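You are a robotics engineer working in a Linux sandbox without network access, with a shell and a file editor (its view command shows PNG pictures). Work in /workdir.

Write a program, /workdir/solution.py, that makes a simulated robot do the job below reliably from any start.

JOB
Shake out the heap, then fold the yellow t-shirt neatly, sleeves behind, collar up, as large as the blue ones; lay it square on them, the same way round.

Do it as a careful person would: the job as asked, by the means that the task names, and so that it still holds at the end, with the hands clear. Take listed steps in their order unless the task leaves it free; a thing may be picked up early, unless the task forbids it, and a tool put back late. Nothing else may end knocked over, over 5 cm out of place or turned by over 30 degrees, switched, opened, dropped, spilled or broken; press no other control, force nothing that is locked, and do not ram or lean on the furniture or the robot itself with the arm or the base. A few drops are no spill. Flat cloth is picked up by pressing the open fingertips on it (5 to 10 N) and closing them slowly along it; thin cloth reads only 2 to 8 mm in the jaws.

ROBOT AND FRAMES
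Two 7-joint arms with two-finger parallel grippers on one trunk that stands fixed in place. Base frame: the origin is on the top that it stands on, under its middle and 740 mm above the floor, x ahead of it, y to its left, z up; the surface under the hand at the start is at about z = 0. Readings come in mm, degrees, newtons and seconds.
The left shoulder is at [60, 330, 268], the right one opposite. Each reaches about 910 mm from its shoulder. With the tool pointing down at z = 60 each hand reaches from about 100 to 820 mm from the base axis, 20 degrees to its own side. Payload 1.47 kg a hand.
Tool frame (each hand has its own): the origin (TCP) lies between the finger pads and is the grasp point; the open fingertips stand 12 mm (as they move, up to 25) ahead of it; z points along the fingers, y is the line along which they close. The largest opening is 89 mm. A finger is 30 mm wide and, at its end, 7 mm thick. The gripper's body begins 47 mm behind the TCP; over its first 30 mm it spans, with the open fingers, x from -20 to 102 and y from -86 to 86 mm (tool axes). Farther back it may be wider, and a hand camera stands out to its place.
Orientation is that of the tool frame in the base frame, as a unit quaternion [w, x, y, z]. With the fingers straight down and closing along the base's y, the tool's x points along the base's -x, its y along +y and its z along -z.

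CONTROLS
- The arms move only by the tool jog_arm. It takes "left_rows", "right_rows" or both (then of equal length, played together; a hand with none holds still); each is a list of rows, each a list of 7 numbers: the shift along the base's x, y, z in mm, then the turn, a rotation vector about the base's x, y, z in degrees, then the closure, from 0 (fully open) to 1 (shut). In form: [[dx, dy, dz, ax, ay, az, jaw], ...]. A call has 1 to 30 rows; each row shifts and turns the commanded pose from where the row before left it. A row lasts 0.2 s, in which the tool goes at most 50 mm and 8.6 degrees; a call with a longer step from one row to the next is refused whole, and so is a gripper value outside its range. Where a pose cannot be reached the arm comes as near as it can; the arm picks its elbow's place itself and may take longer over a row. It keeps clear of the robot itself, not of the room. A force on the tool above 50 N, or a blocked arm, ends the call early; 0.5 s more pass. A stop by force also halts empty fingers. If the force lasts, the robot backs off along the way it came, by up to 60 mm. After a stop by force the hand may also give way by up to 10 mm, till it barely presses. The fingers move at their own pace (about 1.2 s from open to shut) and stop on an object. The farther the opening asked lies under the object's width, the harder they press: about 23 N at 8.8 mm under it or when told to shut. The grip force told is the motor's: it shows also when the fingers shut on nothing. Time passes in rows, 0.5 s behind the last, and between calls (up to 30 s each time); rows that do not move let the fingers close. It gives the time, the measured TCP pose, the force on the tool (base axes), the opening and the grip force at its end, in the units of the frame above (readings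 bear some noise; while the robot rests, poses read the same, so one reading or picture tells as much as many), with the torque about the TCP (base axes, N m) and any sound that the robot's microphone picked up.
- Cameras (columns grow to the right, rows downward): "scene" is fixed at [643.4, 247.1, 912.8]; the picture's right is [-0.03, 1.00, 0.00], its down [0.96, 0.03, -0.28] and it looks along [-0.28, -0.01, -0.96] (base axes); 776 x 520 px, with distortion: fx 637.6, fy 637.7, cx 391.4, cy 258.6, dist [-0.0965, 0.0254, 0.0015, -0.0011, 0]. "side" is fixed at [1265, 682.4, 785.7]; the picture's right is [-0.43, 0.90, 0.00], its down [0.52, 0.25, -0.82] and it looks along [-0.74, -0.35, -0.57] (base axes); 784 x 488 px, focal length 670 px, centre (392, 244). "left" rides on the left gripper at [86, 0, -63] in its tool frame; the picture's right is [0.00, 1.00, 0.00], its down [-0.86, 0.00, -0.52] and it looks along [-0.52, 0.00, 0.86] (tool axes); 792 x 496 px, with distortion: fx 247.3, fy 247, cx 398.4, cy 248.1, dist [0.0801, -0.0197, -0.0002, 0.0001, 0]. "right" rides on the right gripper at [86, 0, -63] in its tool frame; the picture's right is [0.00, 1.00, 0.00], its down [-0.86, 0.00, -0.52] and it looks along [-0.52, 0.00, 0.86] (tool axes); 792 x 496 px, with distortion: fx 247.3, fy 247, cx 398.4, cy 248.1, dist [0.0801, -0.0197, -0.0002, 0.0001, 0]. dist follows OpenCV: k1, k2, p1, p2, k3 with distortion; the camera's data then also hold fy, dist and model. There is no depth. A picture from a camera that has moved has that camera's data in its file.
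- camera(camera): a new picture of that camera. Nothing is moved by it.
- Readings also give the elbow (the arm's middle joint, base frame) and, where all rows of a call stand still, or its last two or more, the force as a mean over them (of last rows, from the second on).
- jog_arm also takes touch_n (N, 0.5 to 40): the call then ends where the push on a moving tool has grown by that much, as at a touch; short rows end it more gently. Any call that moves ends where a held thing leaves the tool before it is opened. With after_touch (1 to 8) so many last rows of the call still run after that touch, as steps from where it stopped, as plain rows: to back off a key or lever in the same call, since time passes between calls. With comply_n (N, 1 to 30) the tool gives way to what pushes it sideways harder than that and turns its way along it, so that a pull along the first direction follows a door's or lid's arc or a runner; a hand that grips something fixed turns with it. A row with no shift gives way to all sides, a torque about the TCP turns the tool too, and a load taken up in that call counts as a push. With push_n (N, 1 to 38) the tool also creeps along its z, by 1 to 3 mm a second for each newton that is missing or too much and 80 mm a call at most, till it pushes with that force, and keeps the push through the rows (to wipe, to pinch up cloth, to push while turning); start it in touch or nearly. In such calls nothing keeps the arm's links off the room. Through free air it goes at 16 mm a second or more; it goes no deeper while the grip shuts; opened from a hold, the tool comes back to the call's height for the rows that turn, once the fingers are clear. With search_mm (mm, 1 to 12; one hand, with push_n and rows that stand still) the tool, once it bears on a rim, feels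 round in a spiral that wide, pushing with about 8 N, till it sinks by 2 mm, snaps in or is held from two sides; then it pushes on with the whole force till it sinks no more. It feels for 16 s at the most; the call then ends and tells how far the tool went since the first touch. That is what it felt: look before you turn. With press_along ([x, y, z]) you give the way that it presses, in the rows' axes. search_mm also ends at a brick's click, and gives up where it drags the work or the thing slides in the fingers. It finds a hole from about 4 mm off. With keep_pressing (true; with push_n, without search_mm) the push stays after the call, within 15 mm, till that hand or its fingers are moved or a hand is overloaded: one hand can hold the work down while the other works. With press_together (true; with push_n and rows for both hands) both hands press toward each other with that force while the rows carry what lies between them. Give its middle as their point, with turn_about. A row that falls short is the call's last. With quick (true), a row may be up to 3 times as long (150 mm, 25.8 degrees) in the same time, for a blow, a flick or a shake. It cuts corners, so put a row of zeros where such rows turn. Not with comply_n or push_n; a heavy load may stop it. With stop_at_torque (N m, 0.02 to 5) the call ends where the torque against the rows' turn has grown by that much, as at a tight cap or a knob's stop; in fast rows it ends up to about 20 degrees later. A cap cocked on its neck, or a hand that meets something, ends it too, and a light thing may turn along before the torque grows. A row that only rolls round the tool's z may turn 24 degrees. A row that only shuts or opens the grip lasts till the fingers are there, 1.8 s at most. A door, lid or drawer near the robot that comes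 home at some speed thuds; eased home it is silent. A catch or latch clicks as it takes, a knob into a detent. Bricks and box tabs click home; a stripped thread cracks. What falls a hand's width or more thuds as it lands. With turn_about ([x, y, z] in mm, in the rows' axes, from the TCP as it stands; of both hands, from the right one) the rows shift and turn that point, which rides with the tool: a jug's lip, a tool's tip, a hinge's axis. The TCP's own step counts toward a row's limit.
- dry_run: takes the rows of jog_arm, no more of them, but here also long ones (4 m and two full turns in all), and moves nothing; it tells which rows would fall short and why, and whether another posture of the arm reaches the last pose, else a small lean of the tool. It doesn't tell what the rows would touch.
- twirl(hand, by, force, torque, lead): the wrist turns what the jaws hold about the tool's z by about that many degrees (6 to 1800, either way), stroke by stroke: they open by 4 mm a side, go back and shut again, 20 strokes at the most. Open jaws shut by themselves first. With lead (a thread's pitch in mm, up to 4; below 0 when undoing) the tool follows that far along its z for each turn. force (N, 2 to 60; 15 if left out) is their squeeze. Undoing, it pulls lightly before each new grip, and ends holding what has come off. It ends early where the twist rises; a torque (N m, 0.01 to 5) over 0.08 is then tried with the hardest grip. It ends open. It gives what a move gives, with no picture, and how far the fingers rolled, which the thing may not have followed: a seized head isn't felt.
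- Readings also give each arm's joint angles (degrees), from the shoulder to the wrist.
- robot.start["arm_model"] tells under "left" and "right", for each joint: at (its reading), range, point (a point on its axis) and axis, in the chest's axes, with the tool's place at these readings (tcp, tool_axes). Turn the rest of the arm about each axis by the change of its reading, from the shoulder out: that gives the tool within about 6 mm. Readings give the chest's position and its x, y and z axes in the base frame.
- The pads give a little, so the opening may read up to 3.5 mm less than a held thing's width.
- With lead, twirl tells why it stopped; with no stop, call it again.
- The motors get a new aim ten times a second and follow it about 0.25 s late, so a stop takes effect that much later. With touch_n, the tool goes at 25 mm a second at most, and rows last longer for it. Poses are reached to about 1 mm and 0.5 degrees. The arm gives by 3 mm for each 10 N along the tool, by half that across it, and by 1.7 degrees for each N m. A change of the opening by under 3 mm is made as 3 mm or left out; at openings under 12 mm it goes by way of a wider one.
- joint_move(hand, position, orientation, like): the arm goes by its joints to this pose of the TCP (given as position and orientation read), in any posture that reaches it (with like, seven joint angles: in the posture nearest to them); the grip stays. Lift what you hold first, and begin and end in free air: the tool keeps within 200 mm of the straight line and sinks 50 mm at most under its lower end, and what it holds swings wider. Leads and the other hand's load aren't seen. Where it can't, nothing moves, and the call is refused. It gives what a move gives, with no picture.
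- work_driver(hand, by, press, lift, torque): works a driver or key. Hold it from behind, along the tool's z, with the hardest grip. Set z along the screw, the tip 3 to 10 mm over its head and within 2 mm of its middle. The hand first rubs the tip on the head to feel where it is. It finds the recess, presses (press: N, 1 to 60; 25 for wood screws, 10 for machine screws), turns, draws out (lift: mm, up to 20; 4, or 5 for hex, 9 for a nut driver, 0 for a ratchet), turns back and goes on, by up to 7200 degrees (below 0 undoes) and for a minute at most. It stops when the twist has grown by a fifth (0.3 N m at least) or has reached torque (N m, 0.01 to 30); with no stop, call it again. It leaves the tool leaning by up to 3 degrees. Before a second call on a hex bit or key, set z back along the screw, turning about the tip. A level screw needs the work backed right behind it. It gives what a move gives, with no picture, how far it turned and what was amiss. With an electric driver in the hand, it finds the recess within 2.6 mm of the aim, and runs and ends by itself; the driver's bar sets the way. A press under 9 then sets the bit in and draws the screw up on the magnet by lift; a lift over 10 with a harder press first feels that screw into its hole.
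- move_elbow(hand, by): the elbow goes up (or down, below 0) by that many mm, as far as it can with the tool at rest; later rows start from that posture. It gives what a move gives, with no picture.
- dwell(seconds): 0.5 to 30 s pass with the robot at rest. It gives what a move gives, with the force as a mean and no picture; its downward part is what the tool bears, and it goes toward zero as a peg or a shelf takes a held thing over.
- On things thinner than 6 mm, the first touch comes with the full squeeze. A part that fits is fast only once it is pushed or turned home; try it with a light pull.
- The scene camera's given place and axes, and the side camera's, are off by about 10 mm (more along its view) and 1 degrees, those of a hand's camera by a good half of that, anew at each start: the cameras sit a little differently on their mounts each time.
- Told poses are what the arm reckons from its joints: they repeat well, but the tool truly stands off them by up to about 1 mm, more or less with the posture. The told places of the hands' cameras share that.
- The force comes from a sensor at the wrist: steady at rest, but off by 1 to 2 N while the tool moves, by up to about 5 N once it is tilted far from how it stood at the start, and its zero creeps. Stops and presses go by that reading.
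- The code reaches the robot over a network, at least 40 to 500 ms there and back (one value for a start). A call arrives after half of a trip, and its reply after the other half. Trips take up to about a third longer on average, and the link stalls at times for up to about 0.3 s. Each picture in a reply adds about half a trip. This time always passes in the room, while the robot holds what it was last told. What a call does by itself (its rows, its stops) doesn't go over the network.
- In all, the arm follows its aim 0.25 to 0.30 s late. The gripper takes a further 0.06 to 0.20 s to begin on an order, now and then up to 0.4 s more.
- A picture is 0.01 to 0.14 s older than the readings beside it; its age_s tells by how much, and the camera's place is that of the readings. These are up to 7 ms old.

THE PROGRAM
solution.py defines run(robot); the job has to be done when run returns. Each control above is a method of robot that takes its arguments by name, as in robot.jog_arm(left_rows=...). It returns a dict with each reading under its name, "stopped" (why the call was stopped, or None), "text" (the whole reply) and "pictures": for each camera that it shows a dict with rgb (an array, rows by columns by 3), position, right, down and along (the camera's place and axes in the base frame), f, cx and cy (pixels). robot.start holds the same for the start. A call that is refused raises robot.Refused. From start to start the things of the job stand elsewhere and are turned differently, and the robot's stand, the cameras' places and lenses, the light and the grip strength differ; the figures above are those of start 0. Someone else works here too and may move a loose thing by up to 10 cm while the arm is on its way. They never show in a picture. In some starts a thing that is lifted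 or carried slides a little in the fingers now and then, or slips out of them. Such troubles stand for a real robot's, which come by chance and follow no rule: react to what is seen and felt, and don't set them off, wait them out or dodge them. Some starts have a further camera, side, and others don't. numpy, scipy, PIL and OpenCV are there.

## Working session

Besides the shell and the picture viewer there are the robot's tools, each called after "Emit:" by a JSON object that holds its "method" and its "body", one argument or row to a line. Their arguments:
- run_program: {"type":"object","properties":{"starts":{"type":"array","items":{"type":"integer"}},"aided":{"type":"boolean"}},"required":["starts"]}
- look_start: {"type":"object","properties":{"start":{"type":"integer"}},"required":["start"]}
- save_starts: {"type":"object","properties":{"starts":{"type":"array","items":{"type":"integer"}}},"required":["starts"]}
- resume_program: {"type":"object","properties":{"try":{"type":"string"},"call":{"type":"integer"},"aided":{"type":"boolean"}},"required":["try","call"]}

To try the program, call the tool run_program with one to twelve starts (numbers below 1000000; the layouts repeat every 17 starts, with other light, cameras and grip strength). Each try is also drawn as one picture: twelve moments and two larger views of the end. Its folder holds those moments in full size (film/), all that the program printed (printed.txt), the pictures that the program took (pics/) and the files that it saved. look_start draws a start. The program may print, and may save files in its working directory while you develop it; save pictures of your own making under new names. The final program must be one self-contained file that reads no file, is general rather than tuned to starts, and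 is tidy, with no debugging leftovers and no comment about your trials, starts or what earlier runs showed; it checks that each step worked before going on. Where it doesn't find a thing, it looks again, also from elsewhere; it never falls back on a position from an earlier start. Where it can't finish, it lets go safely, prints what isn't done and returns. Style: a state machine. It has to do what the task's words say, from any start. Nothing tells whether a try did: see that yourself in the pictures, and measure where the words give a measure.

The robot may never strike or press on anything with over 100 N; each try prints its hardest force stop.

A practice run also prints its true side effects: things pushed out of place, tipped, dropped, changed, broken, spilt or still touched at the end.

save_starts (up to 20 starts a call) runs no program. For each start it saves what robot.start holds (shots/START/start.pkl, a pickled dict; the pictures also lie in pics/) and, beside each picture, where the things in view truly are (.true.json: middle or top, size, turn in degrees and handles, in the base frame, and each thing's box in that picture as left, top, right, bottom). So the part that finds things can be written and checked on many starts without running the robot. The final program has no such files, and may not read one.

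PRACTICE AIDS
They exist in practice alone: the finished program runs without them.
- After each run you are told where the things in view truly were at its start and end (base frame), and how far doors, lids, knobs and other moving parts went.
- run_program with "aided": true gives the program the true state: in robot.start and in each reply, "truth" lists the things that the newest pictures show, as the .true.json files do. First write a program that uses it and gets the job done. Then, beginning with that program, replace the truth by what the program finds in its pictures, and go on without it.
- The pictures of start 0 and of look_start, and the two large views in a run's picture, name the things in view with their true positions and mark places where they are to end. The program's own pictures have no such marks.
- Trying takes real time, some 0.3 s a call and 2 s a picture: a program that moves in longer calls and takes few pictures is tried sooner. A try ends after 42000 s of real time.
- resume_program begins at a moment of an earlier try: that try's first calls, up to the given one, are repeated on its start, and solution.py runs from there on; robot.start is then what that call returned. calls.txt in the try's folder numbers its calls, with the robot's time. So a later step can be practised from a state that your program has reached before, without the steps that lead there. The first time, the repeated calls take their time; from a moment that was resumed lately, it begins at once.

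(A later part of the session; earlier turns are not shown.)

```bash
cd /workdir && cat src/c_body.py src/e_moves.py
```

```text
# ---------------------------------------------------------------- the controls

WIDEST = 89.0
CAMERA_PLACE = np.array([86.0, 0.0, -63.0 - TIP])
CAMERA_AXES = np.array([[0, 1, 0], [-0.857, 0, -0.515], [-0.515, 0, 0.857]])
# The outline of an open finger as its hand's camera sees it, from the middle of its pad.
FINGER_OUTLINE = np.array([(-14.8, 0.4, -18), (-14.8, 0.4, 12), (14.8, 0.4, 12), (14.8, 8.3, 12), (14.8, 8.5, -4)])


def camera_shift(view, opening):
    """How far a hand's camera sits off its told place, in its own axes, by where the dark fingers show."""
    corners = FINGER_OUTLINE + [0, opening / 2, -TIP]
    points = np.concatenate([np.linspace(a, b, 8)[1:-1] for a, b in zip(corners, corners[1:])])
    along = np.repeat(np.diff(corners, axis=0), 6, 0)
    local = (np.r_[points, points * [1, -1, 1]] - CAMERA_PLACE) @ CAMERA_AXES.T
    outward = unit(np.cross(np.r_[along, -along * [1, -1, 1]] @ CAMERA_AXES.T, local))
    shade, shift = np.log(view.rgb.mean(2, dtype=np.float32) + 10), np.zeros(3)
    for step, reach in ((2.5, 2.5), (0.8, 1.0), (0.25, 0.6)):
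        shifts = shift + step * np.array(list(itertools.product(range(-7, 8), repeat=3)))
        smooth = cv2.GaussianBlur(shade, (0, 0), reach)
        beside, on = (cv2.remap(smooth, view.pixels(local - shifts[:, None] + d * outward), None, cv2.INTER_LINEAR)
                      for d in (reach, -reach))
        contrast = np.tanh(beside - on).mean(1)
        shift = shifts[contrast.argmax()]
    return shift * (contrast.max() > 0.3)


def each(value, hand):
    return value[hand] if isinstance(value, dict) else value


class Body:
    """The robot's controls with its newest readings."""

    def __init__(self, robot):
        self.robot, self.now = robot, robot.start
        chest = np.array(robot.start["chest position"], float)
        self.arms = {hand: Arm(robot.start["arm_model"][hand], chest, hand == "left") for hand in HANDS}
        self.opening = {hand: WIDEST for hand in HANDS}
        self.camera_shifts = {hand: camera_shift(View(robot.start["pictures"][hand]), robot.start[hand + "_width"])
                              for hand in HANDS}

    def call(self, control, **arguments):
        self.now = getattr(self.robot, control)(**arguments)
        return self.now

    def look(self, camera):
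        view = View(self.robot.camera(camera=camera)["pictures"][camera])
        view.position += self.camera_shifts.get(camera, np.zeros(3)) @ view.axes
        return view

    def pose(self, hand):
        w, x, y, z = self.now[hand + "_orientation"]
        frame = Rotation.from_quat([x, y, z, w]).as_matrix()
        return self.now[hand + "_position"] + TIP * frame[:, 2], frame

    def posture(self, hand):
        return np.radians(self.now[hand + "_joint angles"])

    def spheres(self, hand):
        return self.arms[hand].spheres(self.posture(hand)[None])[0]

    def width(self, hand):
        return self.now[hand + "_width"]

    def swing(self, hand, goal, splits=3):
        """Go straight by the joints to a posture, in pieces that keep the tool near a straight line."""
        start = self.posture(hand)
        if np.abs(goal - start).max() < 0.02:
            return
        steps = np.linspace(0, 1, 13)[:, None]
        path, frames = self.arms[hand].pose(start + steps * (goal - start))
        direct = (segment_distance(path, path[0], path[-1]).max() < 150
                  and path[:, 2].min() > min(path[0, 2], path[-1, 2]) - 35)
        if (direct or not splits) and self.arms[hand].plain(goal[None])[0]:
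            x, y, z, w = Rotation.from_matrix(frames[-1]).as_quat()
            with contextlib.suppress(self.robot.Refused):
                reply = self.call("joint_move", hand=hand, position=(path[-1] - TIP * frames[-1, :, 2]).tolist(),
                                  orientation=[float(w), float(x), float(y), float(z)],
                                  like=np.degrees(goal).tolist())
                if reply["stopped"]:
                    raise Trouble(f"the {hand} arm was stopped: {reply['stopped']}")
                return
        if not splits:
            Rows(self, [hand]).to({hand: (path[-1], frames[-1])}).play()
            return
        self.swing(hand, (start + goal) / 2, splits - 1)
        if np.abs(self.posture(hand) - (start + goal) / 2).max() < 0.2:
            self.swing(hand, goal, splits - 1)


class Rows:
    """Rows for one hand or both, built from poses and then played."""

    def __init__(self, body, hands):
        self.body = body
        self.poses = {hand: body.pose(hand) for hand in hands}
        self.opening = {hand: body.opening[hand] for hand in hands}
        self.rows = {hand: [] for hand in hands}

    def to(self, poses, speed=240.0, opening=None, least=1):
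        """Go to the poses at a speed in mm/s, the jaws going evenly to an opening, or each to its own."""
        shifts = {hand: place - self.poses[hand][0] - TIP * (frame - self.poses[hand][1])[:, 2]
                  for hand, (place, frame) in poses.items()}
        turns = {hand: np.degrees(turn_between(self.poses[hand][1], poses[hand][1])) for hand in poses}
        count = max(least, *(int(np.ceil(max(norm(shifts[hand]) * 5 / speed, norm(turns[hand]) / max(8.2, speed / 30))))
                             for hand in poses))
        for hand in poses:
            goal = self.opening[hand] if opening is None else each(opening, hand)
            for gap in np.linspace(self.opening[hand], goal, count + 1)[1:]:
                self.rows[hand].append(np.r_[shifts[hand] / count, turns[hand] / count, 1 - gap / WIDEST])
            self.poses[hand], self.opening[hand] = poses[hand], goal
        return self

    def by(self, shift, speed=240.0, opening=None, least=1):
        """Shift all hands alike, or each by its own shift."""
        return self.to({hand: (place + each(shift, hand), frame) for hand, (place, frame) in self.poses.items()},
                       speed, opening, least)

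    def along(self, course, stages, speeds):
        for stage, speed in zip(stages, np.broadcast_to(speeds, len(stages))):
            self.to(course.poses(stage), speed)
        return self

    def rest(self, count):
        return self.by(np.zeros(3), least=count)

    def play(self, **options):
        rows = {hand: np.array(rows) for hand, rows in self.rows.items()}
        for first in range(0, len(next(iter(rows.values()))), 30):
            part = {hand: rows[hand][first:first + 30] for hand in rows}
            if any(norm(r[:, :3]).max() > 49.9 or norm(r[:, 3:6]).max() > 8.5 for r in part.values()):
                options["quick"] = True
            reply = self.body.call("jog_arm", **{hand + "_rows": part[hand].tolist() for hand in part}, **options)
            for hand in part:
                reached = part[hand][-1, 6] == part[hand][0, 6] or not reply["stopped"]
                self.body.opening[hand] = (1 - part[hand][-1, 6]) * WIDEST if reached else self.body.width(hand)
            if "left the tool" in (reply["stopped"] or ""):
                raise Slip("the cloth has slipped out of a hand")
            if reply["stopped"] and "touch_n" not in options:
                raise Trouble(f"the move was stopped: {reply['stopped']}")
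            if reply["stopped"]:
                return
        for hand, (place, _) in self.poses.items():
            if "push_n" not in options and norm(self.body.pose(hand)[0] - place) > 45:
                raise Trouble(f"the {hand} hand did not get where it was sent")


# ---------------------------------------------------------------- moving the hands

PINCH_FORCE, TAUT = 5.0, 3.0
GIVE = 12.0                 # the hands come this much nearer again once the cloth is taut
HANDLING = 12.0             # the cost of having to take the shirt once more
DEPTH = 11.0                # how far inside an edge the middle of the jaws is set
HOVER = 105.0
STEEPEST = 54.0             # the most that the tool may lean in a pinch


class Reach:
    """A coarse table of how hard it is for a hand to be at a place, with its best lean."""
    LEVELS = np.array([5, 140, 280, 420, 560, 700])
    LINE = np.arange(-960, 961, 40.0)

    def __init__(self, planner, hand):
        arm = planner.arms[hand]
        self.base = arm.base
        cells = np.stack(np.meshgrid(self.LINE, self.LINE, self.LEVELS, indexing="ij"), -1)
        near = (norm(cells[..., :2]) < 960) & (planner.room.on_table(cells + arm.base) > -330)
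        away = cells[near]
        costs = np.full(len(away), 40.0)
        for extra, swivel in ((0, 0), (25, 0), (-25, 0), (0, 0.6), (0, -0.6), (0, 1.1), (0, -1.1)):
            hard = (costs > 2) & (norm(away) < (850 if swivel else 1200))
            low, around = away[hard, 2] < 100, bearing(away[hard])
            lean = np.minimum(easy_lean(away[hard]) + extra, np.where(low, STEEPEST, 90))
            q, miss = arm.postures(away[hard] + arm.base, tool_down(around, lean, around), swivel)
            strain = planner.strain(hand, q, miss, planner.columns[other(hand)])
            costs[hard] = np.minimum(costs[hard], strain + (lean / np.where(low, 25, 70)) ** 2 + 2 * swivel ** 2)
        self.costs = np.full(near.shape, 40.0)
        self.costs[near] = np.minimum(costs + (np.maximum(240 - norm(away[:, :2]), 0) / 55) ** 2, 40)

    def cost(self, points):
        x, y, z = np.moveaxis(points - self.base, -1, 0)
        index = [(x - self.LINE[0]) / 40, (y - self.LINE[0]) / 40, np.interp(z, self.LEVELS, range(len(self.LEVELS)))]
        return ndi.map_coordinates(self.costs, np.reshape(index, (3, -1)), order=1, mode="nearest").reshape(x.shape)

    def path_cost(self, paths):
        """The worst cost along paths (..., stages, 3); the arm cannot sweep through the pole."""
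        away = paths - self.base
        beside, beyond = away @ np.cross(UP, -self.base) > 0, away @ unit(-self.base) > norm(self.base) - 40
        swept = (beside[..., 1:] != beside[..., :-1]) & (beyond[..., 1:] | beyond[..., :-1])
        return self.cost(paths).max(-1) + 40 * swept.any(-1)

    def bones(self, points):
        """Roughly where the arm is, from the upper arm to the gripper, with its hand at these points."""
        away, shoulder = points - self.base, self.base + 268 * UP
        lean = np.radians(easy_lean(away))[..., None]
        back = np.cos(lean) * UP - np.sin(lean) * unit(away * [1, 1, 0])
        wrist = points + 272 * back
        span = wrist - shoulder
        rise = np.sqrt(np.maximum(345 ** 2 - norm(span) ** 2 / 4, 0))[..., None]
        elbow = shoulder + 0.46 * span + rise * unit(UP - unit(span) * unit(span)[..., 2:])
        return np.stack([(shoulder + elbow) / 2, elbow, (2 * elbow + wrist) / 3, (elbow + 2 * wrist) / 3, wrist,
                         points + 170 * back, points + 70 * back], -2)


class Grip:
    """A grasp of an edge with all its layers: one finger stands on the cloth and stays there,
    the other is set down beside the cloth and sweeps the edge against the first."""

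    def __init__(self, edge, outward, depth=DEPTH, play=15.0):
        self.outward, self.opening, self.play = unit(at_height(outward, 0)), 2 * depth + 12, play
        self.middle = edge - depth * self.outward
        self.held = self.middle - 0.4 * self.opening * self.outward

    def yaws(self, base):
        """The tool's yaws that close the jaws across the edge, the easier first. A tool that has to lean
        far must close across its lean instead, so that both fingers touch."""
        radial = bearing(self.held - base)
        turn = wrap(2 * (bearing(self.outward) + 90 - radial)) / 2
        allowed = np.interp(easy_lean(self.middle - base), [3, 15, 35], [90, 45, 12])
        if allowed < 90:
            return [radial + np.clip(turn, -allowed, allowed)]
        return [radial + turn, radial + turn - np.copysign(180, turn)]

    def keys(self, yaw, base):
        pitch = min(22 + easy_lean(self.middle - base), STEEPEST)
        lean = -6 * (self.outward @ heading(yaw + 90)) * heading(yaw + 90)
        return [Key(self.middle + UP * HOVER, yaw, (12, pitch + 10, self.play + 10), lean),
                Key(self.middle, yaw, (0, pitch, self.play), lean)]


def lean_apart(keys):
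    """Where two hands come close, point their fingers toward each other so that the wrists have room."""
    for rank, pair in enumerate(zip(*keys.values()) if len(keys) == 2 else ()):
        for key, partner in (pair, pair[::-1]):
            toward = (partner.position - key.position) * [1, 1, 0]
            lean = np.clip((230 - norm(toward)) / 5, 0, 18) * unit(toward)
            key.lean = key.lean + ((lean @ heading(key.yaw)) * heading(key.yaw) if rank == 1 else lean)
    return keys


class Handler:
    """Moves the hands about, looks with them, pinches cloth and lets it go."""

    def __init__(self, body, room):
        self.body, self.room = body, room
        self.planner = Planner(body.arms, room)
        self.rng = self.planner.rng
        self.reach = {hand: Reach(self.planner, hand) for hand in HANDS}
        self.bases = {hand: arm.base for hand, arm in body.arms.items()}
        self.stance = None      # the postures of the last look

    def free(self, points, overlap=0.0):
        """How far the points lie from the walls and the robot's feet, and from the table's edges and the pile,
        which they may overlap by so much."""
        gaps = [norm(points[..., :2] - post[:2]) - post[2] - 12 for post in self.planner.posts[:3]]
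        return np.minimum.reduce(gaps + [self.room.from_walls(points), self.room.on_table(points) + 0.7 * overlap,
                                         self.room.pile.outside(points) + overlap])

    def pair_cost(self, left, right):
        """How hard it is for the two hands to go along these paths (..., stages, 3) without the arms meeting."""
        cost = np.array(self.reach["left"].path_cost(left) + self.reach["right"].path_cost(right))
        near = cost < 40
        left, right = self.reach["left"].bones(left[near]), self.reach["right"].bones(right[near])
        cost[near] += (np.maximum(175 - sphere_gaps(left, 0, right, 0).min((1, 2)), 0) / 20) ** 2
        return cost

    # ---- going about with empty hands

    def steps(self, goals):
        """Joint moves that bring the hands to these postures in turn; where they block each other, one steps aside."""
        body, planner = self.body, self.planner

        def orders():
            yield list(goals.items())
            yield list(goals.items())[::-1]
            for hand in HANDS * 3:
                busy = np.linspace(body.posture(other(hand)), goals[other(hand)], 9)
                refuge = self.aside(hand, busy, False)
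                if refuge is not None:
                    yield [(hand, refuge), (other(hand), goals[other(hand)]), (hand, goals[hand])]
            for hand, last in zip(HANDS * 4, np.repeat(HANDS * 2, 2)):
                yield [*((arm, planner.tucked(arm)) for arm in (hand, other(hand))),
                       *((arm, goals[arm]) for arm in (other(last), last))]

        for order in orders():
            stands = {hand: body.posture(hand) for hand in HANDS}
            steps = []
            for hand, goal in order:
                if np.abs(goal - stands[hand]).max() < 0.02:
                    continue
                others = body.arms[other(hand)].spheres(stands[other(hand)][None])[0]
                clear = planner.clearance(hand, goal[None], others)[0] > 4
                route = planner.route(hand, stands[hand], goal, others, HOVER) if clear else None
                if route is None:
                    break
                steps += [(hand, posture) for posture in route]
                stands[hand] = goal
            else:
                return steps
        raise Trouble("there is no free way for the arms")

    def travel(self, goals):
        """Bring empty hands to these postures, planning anew where an arm comes out otherwise than asked."""
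        goals = {**{hand: self.body.posture(hand) for hand in HANDS}, **goals}
        for _ in range(4):
            for hand, posture in self.steps(goals):
                self.body.swing(hand, posture)
                arrived = posture is goals[hand] or np.array_equal(posture, goals[hand])
                if arrived:
                    goals[hand] = self.body.posture(hand)
                if np.abs(self.body.posture(hand) - posture).max() > 0.2:
                    break
            else:
                return
        raise Trouble("the arms do not take the postures asked")

    def resting(self, hand, count):
        """Postures in which an empty hand may wait, its present one first, and their misses."""
        arm, rng = self.body.arms[hand], self.rng
        around = rng.uniform(-150, 150, count)
        places = arm.base + heading(around) * rng.uniform(220, 500, (count, 1)) + UP * rng.uniform(180, 310, (count, 1))
        q, miss = arm.postures(places, tool_down(around + rng.uniform(-60, 60, count)), rng.normal(0, 0.3, count))
        miss += 99 * ~arm.plain(q)
        q[0], miss[0] = self.body.posture(hand), 0
        return q, miss

    def aside(self, hand, postures, carrying=True):
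        """A posture for an idle hand, clear of the other arm in these postures and of what hangs from it; or None."""
        arm, now = self.body.arms[hand], self.body.posture(hand)
        q, miss = self.resting(hand, 250)
        busy = self.body.arms[other(hand)].spheres(postures)[:, 4:]
        cloth = np.array([at_height(p, z) for p in busy[:, -1] for z in np.arange(0, p[2], 130)])
        centres = arm.spheres(q)[:, 4:]
        gap = sphere_gaps(centres, RADII[4:], busy.reshape(-1, 3), np.tile(RADII[4:], len(busy))).min(1)
        brush = sphere_gaps(centres, RADII[4:], cloth, 0).min(1) if carrying else np.inf
        strain = self.planner.strain(hand, q, miss)
        cost = strain + (np.maximum(70 - gap, 0) / 20) ** 2 + (np.maximum(150 - brush, 0) / 50) ** 2 + self.effort(now, q)
        cost[0] -= 1
        best = cost.argmin()
        return q[best] if gap[best] > 20 and strain[best] < 10 else None

    @staticmethod
    def effort(start, goals):
        """How far the postures are from the start; swinging the whole arm round counts most, above all past the pole."""
        past_pole = (goals[..., 0] + 0.7 * goals[..., 2] > 1.85) != (start[0] + 0.7 * start[2] > 1.85)
        return 0.5 * np.abs(goals - start).max(-1) + 0.8 * (goals[..., 0] - start[0]) ** 2 + 4 * past_pole

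    def lookout(self, hand, points, weights, others, watcher=None):
        """A posture in which the hand's camera sees the most of the points, from as steeply above as can be."""
        arm, count = self.body.arms[hand], 260
        middle = np.average(points, 0, weights + 1e-6)
        size = np.clip(norm(points - middle).max(), 170, 330)
        eyes = middle + self.rng.normal(size=(count, 3)) * [130, 130, 0]
        eyes += (arm.base - middle) * self.rng.uniform(0, 0.7, (count, 1)) ** 2
        eyes[:, 2] = size * self.rng.uniform(1.15, 1.9, count).clip(260 / size, 600 / size)
        level = tool_down(bearing(eyes - arm.base) + self.rng.uniform(-130, 130, count))
        aim = unit(middle + self.rng.normal(size=(count, 3)) * [40, 40, 0] - eyes)
        pivot = np.cross(level @ unit([-0.33, 0, 0.94]), aim)
        frames = spin(unit(pivot) * np.arcsin(norm(pivot))[:, None]) @ level
        places = eyes - frames @ CAMERA_PLACE
        q, miss = arm.postures(places, frames, self.rng.normal(0, 0.3, count))
        miss += 99 * ~arm.plain(q)
        if watcher is not None:
            # The second arm may as well stay where it is, or step aside, if it cannot see more.
            q[:40], miss[:40] = self.resting(hand, 40)
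            places[:40], frames[:40] = arm.pose(q[:40])
            eyes = places + frames @ CAMERA_PLACE
        centres = arm.spheres(q)
        local = (points - eyes[:, None]) @ frames @ CAMERA_AXES.T
        seen = (np.abs(local[..., 0]) < 1.35 * local[..., 2]) & (np.abs(local[..., 1]) < 0.9 * local[..., 2])
        seen &= unhidden(eyes, points, own_blinds(centres, places, frames))
        seen &= unhidden(eyes, points, np.r_[POLE_SPHERES, with_radii(others, RADII + 12)])
        steep = np.abs(unit(eyes[:, None] - points)[..., 2])
        strain = self.planner.strain(hand, q, miss, others)
        cost = (strain + 100 * (strain > 5) + 0.5 * self.effort(self.body.posture(hand), q)
                + 12 * np.average(1 - seen * steep ** 1.5, 1, weights + 1e-6) + 30 * (places[:, 2] < 175))
        if watcher is not None:
            eye, watched = watcher
            cost += 25 * (~unhidden(np.tile(eye, (count, 1)), watched, with_radii(centres, RADII + 20))).mean(1)
        best = cost.argmin()
        return cost[best], q[best], eyes[best], seen[best]

    def view(self, camera):
        """A new picture, with the spheres that may hide things in it."""
        view = self.body.look(camera)
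        view.blinds = np.concatenate([POLE_SPHERES] + [
            own_blinds(self.body.spheres(hand), *self.body.pose(hand)) if hand == camera
            else with_radii(self.body.spheres(hand), RADII + 14) for hand in HANDS])
        return view

    def survey(self, points):
        """Views of the points from both hands and from the scene camera, the best first."""
        points = points[self.rng.permutation(len(points))[:90]]
        ones = np.ones(len(points))
        for _ in range(5):
            found = {hand: self.lookout(hand, points, ones, self.planner.columns[other(hand)]) for hand in HANDS}
            first = min(HANDS, key=lambda hand: found[hand][0])
            _, posture, eye, seen = found[first]
            others = self.body.arms[first].spheres(posture[None])[0]
            cost, second = self.lookout(other(first), points, ones + 5 * ~seen, others, (eye, points))[:2]
            if cost < 100:
                return self.views_from({other(first): second, first: posture})
        raise Trouble("the hands find no place to look from")

    def views_from(self, stance):
        """The views with the arms in these postures; that of the arm named last comes first."""
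        self.travel(stance)
        self.stance = stance
        return [self.view(camera) for camera in (*reversed(stance), "scene")]

    # ---- pinching and carrying

    def hands_for(self, grips):
        """Ways to give one grip or two to the hands: the easier first, with its cost."""
        places = np.array([[grip.middle] for grip in grips])
        if len(grips) == 1:
            ways = [(self.reach[hand].path_cost(places[0]), {hand: grips[0]}) for hand in HANDS]
        else:
            ways = zip(self.pair_cost(places, places[::-1]), (dict(zip(HANDS, grips)), dict(zip(HANDS, grips[::-1]))))
        return sorted((way for way in ways if way[0] < 38), key=lambda way: way[0])

    def plan(self, grips, *designs):
        """The best course that begins with these grips, or None.
        A design gives the keys after the pinch from a hand's name and its yaw there."""
        drafts = []
        for design, *yaws in itertools.product(designs, *(grip.yaws(self.bases[hand]) for hand, grip in grips.items())):
            keys = {hand: grips[hand].keys(yaw, self.bases[hand]) + design(hand, yaw) for hand, yaw in zip(grips, yaws)}
            drafts.append(Course(self.planner, lean_apart(keys)).draft())
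        drafts.sort(key=lambda course: course.cost)
        for done, course in enumerate(drafts[:3], 1):
            if course.polish().strain < 3 * done:
                break
        best = min(drafts, key=lambda course: course.cost + 1e6 * (course.strain > 10))
        best.grips = grips
        return best if best.strain <= 10 else None

    def approach(self, course):
        """Bring the hands to the course's first key, and an idle one out of the way."""
        goals = {hand: postures[0] for hand, postures in course.postures.items()}
        if len(goals) == 1:
            hand, = goals
            goals = {other(hand): self.aside(other(hand), course.postures[hand]), **goals}
            if goals[other(hand)] is None:
                raise Trouble("there is no place for the idle arm")
        self.travel(goals)
        if not self.go_on(course, 0):
            raise Trouble("the arms cannot do the move from the postures they took")

    def go_on(self, course, key):
        return course.go_on(key, {hand: self.body.posture(hand) for hand in course.hands})

    def pinch(self, course):
        """Come down to the course's second key, press lightly and shut the jaws."""
        grips = course.grips
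        down, openings = course.poses(1), {hand: grip.opening for hand, grip in grips.items()}
        near = {hand: (place + (sag(frame, openings[hand]) - sag(frame, 8.0)) * UP, frame)
                for hand, (place, frame) in down.items()}
        above = {hand: (place + 25 * UP, frame) for hand, (place, frame) in near.items()}
        Rows(self.body, grips).to(above, 150, openings, 3).to(near, 125).play()
        inward = {hand: frame[:, 1] * (frame[:, 1] @ (grips[hand].held - grips[hand].middle)) * [1, 1, 0]
                  for hand, (_, frame) in down.items()}
        Rows(self.body, grips).rest(3).by(inward, opening=0.0).play(push_n=PINCH_FORCE, press_along=[0, 0, -1])

    def holding(self, least=1.0):
        """The hands that have at least so much cloth between shut jaws."""
        return [hand for hand in HANDS if self.body.opening[hand] < 1 and self.body.width(hand) > least]

    def carry(self, course, stages, speeds, homeward=False):
        """Go through stages of the course. If the cloth slips from one hand, the other lays it down all the same:
        at the course's end or, if homeward, where it was taken."""
        held = self.holding()
        try:
            Rows(self.body, course.hands).along(course, stages, speeds).play()
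            if self.holding() != held:
                raise Slip("the cloth is no longer in the jaws")
        except Slip:
            if self.holding():
                hand = course.hands[0]
                key = int(min(stages, key=lambda stage: norm(course.poses(stage)[hand][0] - self.body.pose(hand)[0])))
                rest = range(key, 1, -1) if homeward else range(key, course.count - 2)
                Rows(self.body, course.hands).along(course, rest, 300).play()
                self.let_go(course, *((0.8, 0) if homeward else ()))
            raise

    def stretch(self, course, key):
        """Move the hands apart to a key's span, or till the cloth is taut, and narrow the rest of the course by as much.
        If the arms cannot go on so close together, one of them lets go."""
        wanted, rows = course.poses(key), Rows(self.body, HANDS)
        line = wanted["left"][0] - wanted["right"][0]
        ends = {hand: wanted[hand][0] + unit(line) * side * GIVE / 2 for hand, side in zip(HANDS, (1, -1))}
        rows.by({hand: ends[hand] - self.body.pose(hand)[0] for hand in HANDS}, 50).play(touch_n=TAUT)
        short = norm(line) + GIVE - norm(self.body.pose("left")[0] - self.body.pose("right")[0])
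        planned = dict(course.places)
        for hand in HANDS:
            course.places[hand] = planned[hand] + unit(planned[other(hand)] - planned[hand]) * short / 2
        if not self.go_on(course, key):
            Rows(self.body, [min(HANDS, key=self.body.width)]).by(0 * UP, opening=40.0).play()
            course.places = planned
            self.go_on(course, key)

    def let_go(self, course, *stages):
        """Open a little, stroke the pinched cloth flat on the way to the last key but one, and leave by the last."""
        stroke, leave = (course.poses(stage) for stage in stages or (course.count - 2, course.count - 1))
        gap = max(self.body.width(hand) for hand in course.hands) + 20
        rise = {hand: (sag(frame, gap + 6) - sag(frame, 0) + 0.5) * UP for hand, (_, frame) in stroke.items()}
        (Rows(self.body, course.hands).by(rise, opening=gap, least=2)
         .to({hand: (place + rise[hand], frame) for hand, (place, frame) in stroke.items()}, 120)
         .to(leave, 250, WIDEST).play())

    def let_go_anywhere(self):
        """After a trouble: lower what hangs from the hands, open them and rise clear of the table."""
        body = self.body
        busy = [hand for hand in HANDS if body.opening[hand] < WIDEST - 5 or body.pose(hand)[0][2] < HOVER - 15]
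        if not busy:
            return
        heights = {hand: body.pose(hand)[0][2] for hand in busy}
        down = {hand: self.vertical(hand, min(HOVER - heights[hand], 0) * bool(self.holding())) + UP for hand in busy}
        Rows(body, busy).by(down).by(2 * UP, opening={hand: max(body.opening[hand], 40) for hand in busy}, least=3).play()
        up = {hand: self.vertical(hand, max(HOVER + 20 - body.pose(hand)[0][2], 0)) + UP for hand in busy}
        Rows(body, busy).by(up, 150).by(2 * UP, opening=WIDEST, least=2).play()

    def vertical(self, hand, wanted):
        """As much of a shift straight up or down as the arm has room for."""
        arm, others, q = self.body.arms[hand], self.body.spheres(other(hand)), self.body.posture(hand)[None]
        (place, frame), reached = arm.pose(q), 0.0
        allowed = max(self.planner.strain(hand, q, np.zeros(1), others)[0] + 2, 12)
        for shift in np.linspace(0, wanted, 9)[1:]:
            q, miss = arm.follow(q, place + shift * UP, frame, 3)
            if self.planner.strain(hand, q, miss, others)[0] > allowed:
                break
            reached = shift
        return reached * UP
```

```bash
cd /workdir && cat src/f_plans.py
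```

```text
# ---------------------------------------------------------------- planning the folds

FLAP_ROLL = 4.0         # a fold comes out this much beyond the line that the cloth is mirrored about
CREASE_ROLL = 15.0      # the length of cloth that the last fold takes up
STROKE = 28.0           # how far the fingers stroke on after letting go
# The arc of a fold: the shares of the way, of the height and of the hand's turn, and how far the fingers lean back.
FOLD_ARC = ((0.1, 0.48, 0.05, 0), (0.25, 0.9, 0.22, 5), (0.5, 1, 0.6, 14), (0.75, 0.87, 0.9, 20), (0.9, 0.43, 1, 24))


def leaning_key(place, yaw, back, base, loose, roam=(0, 0, 0, 0)):
    """A key with the fingers leaning along back. Far from the arm's foot the reach decides the lean instead."""
    forced = easy_lean(place - base)
    return Key(place, yaw, np.add(loose, (forced, forced, 0)), back * max(1 - forced / 30, 0), roam)


def closing_keys(place, yaw, ahead, base, swing=15):
    """Set the cloth down with the fingers leaning back, stroke on ahead and leave."""
    down = leaning_key(place, yaw, -24 * ahead, base, (26, 26, swing))
    beyond = place + STROKE * ahead
    return [down, Key(beyond + 2 * UP, yaw, lean=down.lean), leaning_key(beyond + HOVER * UP, yaw, -12 * ahead, base, (35, 35, swing + 10))]


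def fold_keys(grip, yaw, base, target, highest, pull):
    """Carry an edge over to the target, turning it as its mirror image turns and pulling it along the crease.
    The arc is as low as lets the cloth peel off the table without dragging."""
    way = target - grip.held
    height, crease = min(0.8 * max(norm(way[:2]) / 2, 28), highest), bearing(way) + 90
    twist, ahead = wrap(2 * (crease - bearing(grip.outward) - 90)), heading(2 * crease - bearing(grip.outward))
    arc = [leaning_key(grip.held + share * way + rise * height * UP + min(5 * share, 1) * pull, yaw + turned * twist,
                       -lean * ahead, base, (12 + lean + 0.12 * rise * height, 28, 15 + abs(twist) / 6))
           for share, rise, turned, lean in FOLD_ARC]
    return arc + closing_keys(target + pull / 2, yaw + twist, ahead, base, 15 + abs(twist) / 9)


def side_profile(outline, frame, side):
    """Places up the shirt, and how far out its edge lies at each."""
    ups = np.arange(14, 432, 8.0)
    return ups, np.array([outline.extent(frame.at((0, up)), side * frame.side) for up in ups])


def hem_line(outline, frame, outs):
    """How far up the frame the hem lies, at these distances from the middle."""
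    return 100 - np.median([outline.extent(frame.at((out, 100)), -frame.up) for out in outs])


class Folder:
    """Plans the folds from the shirt's outline."""

    def __init__(self, handler, size):
        self.handler, self.size = handler, size

    def plan(self, targets):
        """The course that takes one grip or two to their targets, or None."""
        for _, grips in self.handler.hands_for(list(targets)):
            course = self.handler.plan(grips, lambda hand, yaw: fold_keys(
                grips[hand], yaw, self.handler.bases[hand], *targets[grips[hand]]))
            if course:
                return course
        return None

    def side(self, outline, frame, side, line, second):
        """Courses that fold a side in along a line: by its hem and its sleeve, at once if both hands can reach,
        or else by where it still sticks out most."""
        ups, outs = side_profile(outline, frame, side)
        hem = hem_line(outline, frame, side * (line - np.array([15, 30]))) + 16
        sleeve, worst = (outs - 500 * (np.abs(ups - SLEEVE_TIP[1] - 5) > 55)).argmax(), (outs - ups / 20).argmax()
        edges = [(outline.extent(frame.at((0, hem)), side * frame.side), hem, 9, 11),
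                 (outs[sleeve] - 3, ups[sleeve], 11, 11 + 12 * second)]
        edges = ([edge for edge in edges if edge[0] > line + 28]
                 or [(outs[worst], ups[worst] + 6, np.clip((outs[worst] - line) / 2.2, 8, 11), 13)])
        targets = {}
        for out, up, depth, height in edges:
            grip = Grip(frame.at((side * out, up)) + 3 * UP, side * frame.side, depth)
            held = side * frame.local(grip.held)[0]
            targets[grip] = frame.at((side * min(2 * (line - FLAP_ROLL) - held, held - 10), up)) + height * UP, 100, 0 * UP
        both = self.plan(targets)
        courses = [both] if both or len(targets) == 1 else [self.plan({grip: targets[grip]}) for grip in targets]
        if not all(courses):
            raise NoWay("the arms cannot fold the side in where the shirt lies")
        return courses

    def half(self, outline, frame):
        """The course that brings the shoulders over onto the hem, and where the folded shirt will lie."""
        (ups, right), (_, left) = (side_profile(outline, frame, side) for side in (1, -1))
        slope, offset = np.polyfit(ups[2:-3], (right - left)[2:-3] / 2, 1)
        frame = Frame(frame.at((offset, 0)), frame.angle - np.degrees(slope))
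        hem = hem_line(outline, frame, (-80, -40, 0, 40, 80))
        top = 200 + np.mean([outline.extent(frame.at((side * NECK_SIDE[0], 200)), frame.up) for side in (1, -1)])
        crease = min(top - self.size[1], (hem + top) / 2) - CREASE_ROLL / 2
        targets = {}
        for side in (1, -1):
            outward = heading(frame.angle - 45 * side)
            grip = Grip(outline.tip(frame.at((side * self.size[0] / 2, top - 25)), outward) + 6 * UP, outward, 13)
            out, up = frame.local(grip.held)
            targets[grip] = frame.at((out, 2 * crease - up)) + 22 * UP, 68, 10 * side * frame.side
        course = self.plan(targets)
        if course is None:
            raise NoWay("the arms cannot fold the shirt in half where it lies")
        return course, Box(frame.at((0, crease - self.size[1] / 2 + 10)), frame.angle + 180, self.size)

    def cost(self, frames):
        """Roughly how hard the three folds are for shirts that lie flat in these frames."""
        def paths(held, targets):
            return [frames.at([a, np.add(a, b) / 2, b]) + [[0, 0, 5], [0, 0, 60], [0, 0, 15]] for a, b in zip(held, targets)]

        def both(a, b):
            return np.minimum(self.handler.pair_cost(a, b), self.handler.pair_cost(b, a))

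        cost = both(*paths([(85, 425), (-85, 425)], [(85, 20), (-85, 20)]))
        for side in (1, -1):
            pair = paths([(side * 150, 16), (side * 235, 345)], [(side * 30, 16), (side * -55, 345)])
            singly = sum(np.minimum(*(reach.path_cost(path) for reach in self.handler.reach.values())) for path in pair)
            cost = cost + np.minimum(both(*pair), singly + HANDLING)
        return cost


# ---------------------------------------------------------------- planning the way of the folded shirt to the pile

PACKET_HEIGHT = 20.0


def line_angle(left, right):
    """How far the line from the right hand to the left one is turned from that of the shoulders."""
    return wrap(bearing(left - right) - 90)


def gateway(feet, start, goal):
    """Where a way leads between the pole and one of the arms' feet, and its direction there; None if it does not."""
    for foot in feet.values():
        across = unit(np.cross(UP, foot))
        before, after = across @ start, across @ goal
        if before * after < 0 and -10 < (start + (goal - start) * before / (before - after)) @ unit(foot) < norm(foot) + 150:
            return foot / 2, across * np.sign(after)
    return None


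class Carrier:
    """Both hands lift the folded shirt by the corners at its collar and lay it on the pile, crease first.
    Where they cannot reach over the pile they lay it short of it, and then draw it on by the crease."""
    SHORTS = (0, 40, 80, 120, 170, 220, 280)

    def __init__(self, handler, size):
        self.handler, self.room, self.size = handler, handler.room, size

    def misfit(self, packet):
        """How far the worst edge of the folded shirt lies from the pile's."""
        corners = self.room.pile.local(packet.corners())
        return max(np.abs(corners.max(0) - self.size / 2).max(), np.abs(corners.min(0) + self.size / 2).max())

    def cost(self, packets):
        """Roughly how hard it is to lift folded shirts that lie so, with the hands the right way round for the pile."""
        pile, costs = self.room.pile, []
        for side in (1, -1):
            left, right = (packets.at([(out, 100), (out, -50), (out, -95)]) + np.outer([10, 190, 280], UP)
                           for out in (85 * side, -85 * side))
            crossed = np.maximum(abs(line_angle(side * pile.side, 0 * UP)) - 80, 0) / 15
            costs.append(self.handler.pair_cost(left, right) + crossed ** 2)
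        return np.minimum(*costs) + norm(packets.origin - pile.origin) / 400

    def edge_grip(self, edge, outward, depth):
        return Grip(edge + (self.room.ground(edge - 20 * outward) + 8) * UP, outward, depth)

    def corner_grips(self, outline, packet, end):
        """Grips across the two corners at the collar's end (1) or the crease's (-1)."""
        ways = {side: unit(side * packet.side + end * packet.up) for side in (1, -1)}
        return [self.edge_grip(outline.tip(packet.at(packet.size / 2 * (side, end)), way), way, 15) for side, way in ways.items()]

    def plan(self, outline, packet):
        """The next move toward the pile: the cost of all that remains, its course and where it leaves the shirt."""
        pile, moves = self.room.pile, self.draws(outline, packet)
        for short in self.SHORTS:
            later = (HANDLING + short / 10) * (short > 0)
            if any(cost < later + 6 for cost, _, _ in moves) or (short and self.misfit(packet) < min(short, 35) - 10):
                break
            goal = Box(pile.at((0, short)), pile.angle, packet.size)
            moves += [(course.cost / 2 + later, course, goal) for course in self.lifts(outline, packet, goal)]
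        if not moves:
            raise NoWay("the arms cannot bring the folded shirt to the pile from there")
        return min(moves, key=lambda move: move[0])

    def lifts(self, outline, packet, goal):
        """The course, if there is one, that lifts the folded shirt to the goal."""
        handler = self.handler
        gate = gateway(handler.bases, packet.origin, goal.at((0, -120)))
        for _, grips in handler.hands_for(self.corner_grips(outline, packet, 1)):
            course = handler.plan(grips, *(functools.partial(self.lift_keys, grips, packet, goal, gate, lead)
                                           for lead in ((1, -1) if gate else (0,))))
            if course:
                return [course]
        return []

    def lift_keys(self, grips, packet, goal, gate, lead, hand, yaw):
        """Lift till the shirt hangs, set its crease down just beyond the goal's far edge and draw it down into place.
        It passes a gate edge on, with the left hand (1) or the right one (-1) in the lead."""
        grip, base, ground = grips[hand], self.handler.bases[hand], self.room.ground
        local, line = packet.local(grip.held), line_angle(grips["left"].held, grips["right"].held)
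        hang, turn = packet.size[1] / 2 + local[1], wrap(line + goal.angle - packet.angle) - line
        low, far, near = ground(packet.origin), ground(goal.at((0, -80))), ground(goal.at(local))
        top = hang + max(low, far) + 25

        def key(frame, turned, back, z, roam=(0, 0, 0, 0)):
            place = frame.at(local + [4 * np.sign(local[0]), -back]) + z * UP
            return leaning_key(place, yaw + turned, 0 * UP, base, (15 + 0.2 * z, 28 + 0.14 * z, 15 + 0.06 * z), roam)

        keys = [key(packet, 0, 0.2 * hang, 0.35 * hang + low), key(packet, 0, 0.7 * hang, 0.9 * hang + low, (20, 20, 0, 6)),
                key(packet, 0, 0.9 * hang, top, (50, 50, 0, 15))]
        for step in (-130, 0) if gate else ():
            turned = line_angle(lead * gate[1], 0 * UP) - line
            keys.append(key(Frame(gate[0] + step * gate[1], packet.angle + turned), turned, local[1], top + 30, (90, 90, 40, 35)))
        keys += [key(goal, turn, hang + 20, top, (20, 20, 8, 6)), key(goal, turn, hang + 15, 0.92 * hang + far),
                 key(goal, turn, 0.55 * hang, 0.55 * hang + max(far, near)), key(goal, turn, 0.15 * hang, 0.18 * hang + near + 12)]
        return keys + closing_keys(goal.at(local) + (near + 16) * UP, yaw + turn, heading(bearing(grip.outward) + turn), base)

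    def draws(self, outline, packet):
        """Moves that draw the shirt onto the pile by its crease. By its middle it follows like a trailer."""
        pile, moves = self.room.pile, []
        goal = Box(pile.origin, pile.angle, packet.size)
        middle = self.edge_grip(packet.origin - packet.up * outline.extent(packet.origin, -packet.up), -packet.up, 13)
        for grips in ([middle], self.corner_grips(outline, packet, -1)):
            held = np.array([grip.held for grip in grips])
            aside, ahead = packet.local(held).T - packet.local(goal.at(packet.local(held))).T
            if (ahead < 6).any() or (np.abs(aside) > 0.5 * ahead + 4).any() or ahead.max() > 330:
                continue
            askew = np.radians(wrap(packet.angle - goal.angle)) * np.exp(-ahead[0] / 170) if len(grips) == 1 else 0
            for _, taken in self.handler.hands_for(grips):
                course = self.handler.plan(taken, functools.partial(self.draw_keys, taken, packet, goal))
                if course:
                    moves.append((course.cost / 4 + min((askew * packet.size[1] / 6) ** 2, HANDLING) + len(grips) - 4, course, goal))
                    break
        return moves

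    def draw_keys(self, grips, packet, goal, hand, yaw):
        grip, base = grips[hand], self.handler.bases[hand]
        shares = np.linspace(0, 1, 3 + int(norm(goal.origin - packet.origin) / 80))[1:]
        stages = packet.toward(goal, shares)
        places, turns = stages.at([packet.local(grip.held)])[:, 0], stages.angle - packet.angle
        places[:, 2] = np.maximum(self.room.ground(places), self.room.ground(places - 50 * stages.up)) + 16
        return ([leaning_key(place, yaw + turn, 28 * packet.up, base, (18, 26, 12)) for place, turn in zip(places[:-1], turns)]
                + closing_keys(places[-1], yaw + turns[-1], heading(bearing(grip.outward) + turns[-1]), base))


# ---------------------------------------------------------------- planning where and how the shirt is laid out

SLACK, DIAGONAL = 20.0, 40.0    # the hands are so much wider apart than the cloth lies; they hold its corners at this slant


class Hold:
    """A way to hold the shirt up: how near it brings it to lying flat, how far apart the hands are at most,
    how far and how wide the cloth hangs, and where on the laid cloth it is likely to be taken next."""

    def __init__(self, worth, span, hang, width, next_grips):
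        self.worth, self.span, self.hang, self.width, self.next_grips = worth, span, hang, width, next_grips


# By the parts in the hands: hem corners (H), sleeve tips (S), shoulders (A).
HOLDS = {"HH": Hold(1.0, 315, 450, 340, [(150, 15), (-150, 15)]),
         "AA": Hold(0.62, 300, 410, 400, [(150, 400), (-150, 400)]),
         "SS": Hold(0.55, 460, 380, 400, [(120, 370), (-120, 370)]),
         "AS": Hold(0.55, 380, 400, 400, [(140, 390), (-140, 390)]),
         "HS": Hold(0.5, 460, 380, 440, [(170, 60), (100, 340)]),
         "AH": Hold(0.42, 450, 380, 440, [(170, 60), (100, 340)])}
ONE_HAND = Hold(0.25, 0, 520, 220, [(0, 40), (0, 480)])


class Laying:
    """A way to lay out the hanging cloth by drawing it along: the spot, the side of it (1, -1) at which
    the left hand ends, and the share of the cloth's length that it is lifted by. May stand for many spots."""
    SHARES = np.array([1, 0.7, 0.35, 0.08, 0])

    def __init__(self, room, hold, spot, side, lift):
        self.room, self.hold, self.spot, self.side, self.lift = room, hold, spot, side, lift

    def end(self, hand):
        return self.side if hand == "left" else -self.side

    def path(self, hand, span):
        """A hand's places from the top down."""
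        outs = self.end(hand) * (span + SLACK * (self.SHARES > 0)) / 2 * (span > 0)
        places = self.spot.at(np.c_[outs, 15 + self.SHARES * (self.hold.hang + 70)])
        heights = np.maximum(self.SHARES * self.lift * self.hold.hang, self.room.ground(places)) + 8 + 4 * (self.SHARES > 0)
        return places + heights[..., None] * UP

    def keys(self, bases, grips, span, hand, yaw):
        """Rise in three keys, move apart, come down the path, stroke on and leave.
        The jaws turn square to the hanging cloth, and then to the slant at which a corner is laid down."""
        grip, base, path = grips[hand], bases[hand], self.path(hand, span)
        middle, top = np.mean([grip.held for grip in grips.values()], 0), self.path(hand, 0)[0]
        if len(grips) == 2:
            line = line_angle(grips["left"].held, grips["right"].held)
            turn, slant = line_angle(self.side * self.spot.side, 0 * UP) - line, DIAGONAL * self.end(hand)
            square = turn + wrap(2 * (line - yaw - 90)) / 2
        else:
            turn, slant = wrap(bearing(path[-1] - base) - bearing(grip.held - base)), 0
            square = turn + wrap(2 * (self.spot.angle - yaw - 90 - turn)) / 2
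        out = unit(grip.held - middle) * np.clip(norm(grip.held - middle) - 4, 0, span / 2)
        gate, swing = gateway(bases, middle, top), 0 if self.hold is HOLDS["HH"] else 35
        centres = middle + np.outer([0.1, 0.55, 1], top - middle)
        if gate:
            centres[:2] = middle, gate[0]
        keys = [Key(at_height(centre + spin(np.radians(share * turn) * UP) @ out, height * top[2]), yaw + share * square,
                    (85 * height, 40 * height + 35, 45 + swing), roam=roam)
                for centre, share, height, roam in zip(centres, (0.1, 0.55, 1), (0.3, 0.8, 1),
                                                       ((30, 30, 30, 10), (110, 110, 60, 35), (25, 25, 10, 15)))]
        keys.append(Key(path[0], yaw + square))
        keys += [Key(place, yaw + square + (1 - share) * slant, (roll, pitch + easy_lean(path[-1] - base) / 2, 20 + 35 * share + swing))
                 for place, share, roll, pitch in zip(path[1:], self.SHARES[1:], (75, 55, 35), (60, 55, 40))]
        return keys + closing_keys(path[-1], yaw + square + slant, heading(self.spot.angle + 180 + slant), base, 15 + swing)


class Spots:
    """Places all over the table for laying the shirt out. The grips end near a spot's origin, the cloth trails up."""

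    def __init__(self, handler, folder, carrier):
        self.handler, room, size = handler, handler.room, carrier.size
        u, v, angle = np.meshgrid(np.arange(room.end - TABLE_LENGTH, room.end, 30.0),
                                  np.arange(room.wall - TABLE_DEPTH, room.wall, 30.0), np.arange(0, 360, 12.0))
        frames = Frame(u.reshape(-1, 1) * room.axes[0] + v.reshape(-1, 1) * room.axes[1], angle.ravel())
        usable = handler.free(frames.at([(0, 20), (0, 150), (0, 300)])).min(1) > 30
        self.frames = frames = frames[usable]
        outline = pattern()[::3]
        gaps = handler.free(frames.at(outline), np.maximum(np.abs(outline[:, 0]) - 135, 0))
        cramped = (np.maximum(25 - gaps, 0) / 14) ** 2 + (np.maximum(25 - handler.free(frames.at(outline)), 0) / 50) ** 2
        roomy = cramped.max(1) < 40
        frames = frames[roomy]
        folded = Box(frames.at((0, size[1] / 2 - 10)), frames.angle + 180, size)
        costs = np.full(u.size, 80.0)
        costs[np.flatnonzero(usable)[roomy]] = np.minimum(cramped.max(1)[roomy] + folder.cost(frames) + carrier.cost(folded), 80)
        nearby = ndi.uniform_filter(costs.reshape(u.shape), 3, mode=["nearest", "nearest", "wrap"])
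        self.folding = (0.6 * costs + 0.4 * nearby.ravel())[usable]   # how hard the rest of the job is from each spot
        self.hem_holding = self.holding(HOLDS["HH"])

    def best(self, side=None):
        """The best laying by the hem for folding, or the best with the left hand ending at this side; with its cost."""
        return self.layings(dict.fromkeys(HANDS), HOLDS["HH"], lambda end: self.folding + 100 * (-end == side))[0]

    def weigh(self, frame, cost, reach=60.0):
        """Count the spots round this one as harder by so much from now on."""
        apart = norm(self.frames.origin - frame.origin) ** 2 + (4 * wrap(self.frames.angle - frame.angle)) ** 2
        self.folding = self.folding + cost * np.exp(-apart / reach ** 2)

    def holding(self, hold):
        """How hard it is to take the cloth next, after this hold: with the left hand at the first grip, and at the second."""
        places = self.frames.at(hold.next_grips) + 8 * UP
        return np.minimum([self.handler.pair_cost(places[:, [k]], places[:, [1 - k]]) for k in (0, 1)], 40)

    def layings(self, grips, hold, liking):
        """A few different layings, the best first, with their costs.
        Liking gives more cost for each spot, by the side of it at which the left hand ends."""
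        handler, frames, hands = self.handler, self.frames, list(grips)
        footprint = np.stack(np.meshgrid(np.linspace(-0.5, 0.5, 4) * hold.width, np.linspace(0, hold.hang + 20, 5)), -1)
        cramped = (np.maximum(30 - handler.free(frames.at(footprint.reshape(-1, 2)), 25), 0) ** 2).mean(1) / 60
        starts = frames.at([(-hold.span / 2, hold.hang + 85), (hold.span / 2, hold.hang + 85)])
        cramped += (np.maximum(60 - handler.room.from_walls(starts), 0) ** 2).sum(1) / 300
        home = frames.at((0, 240))[self.folding.argmin()]
        direct = all(grip and not gateway(handler.bases, grip.held, home) for grip in grips.values())
        options = []
        for side in (1, -1)[:len(hands)]:
            base = cramped + liking(side)
            near = np.argsort(base)[:2500]
            for lift, low in ((1, 0), (0.87, 3.5), (0.74, 14)):
                paths = {hand: Laying(handler.room, hold, frames[near], side, lift).path(hand, hold.span)[:, [0, 1, 2, 4]] for hand in hands}
                for hand, path in paths.items() if direct else ():
                    rise = grips[hand].held + np.array([[0.1, 0.1, 0.3], [0.55, 0.55, 0.8]]) * (path[:, :1] - grips[hand].held)
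                    paths[hand] = np.concatenate([rise, path], 1)
                cost = base[near] + low + (handler.pair_cost(paths["left"], paths["right"]) if len(hands) == 2
                                           else handler.reach[hands[0]].path_cost(paths[hands[0]]))
                options += [(cost[i], Laying(handler.room, hold, frames[near[i]], side, lift)) for i in np.argsort(cost)[:80]]
        chosen, tried = [], []
        for cost, laying in sorted(options, key=lambda option: option[0]):
            path = laying.path(hands[0], hold.span)
            if len(chosen) < 5 and all(norm(path - earlier).max() > 70 for earlier in tried):
                tried.append(path)
                chosen.append((cost, laying))
        return chosen
```

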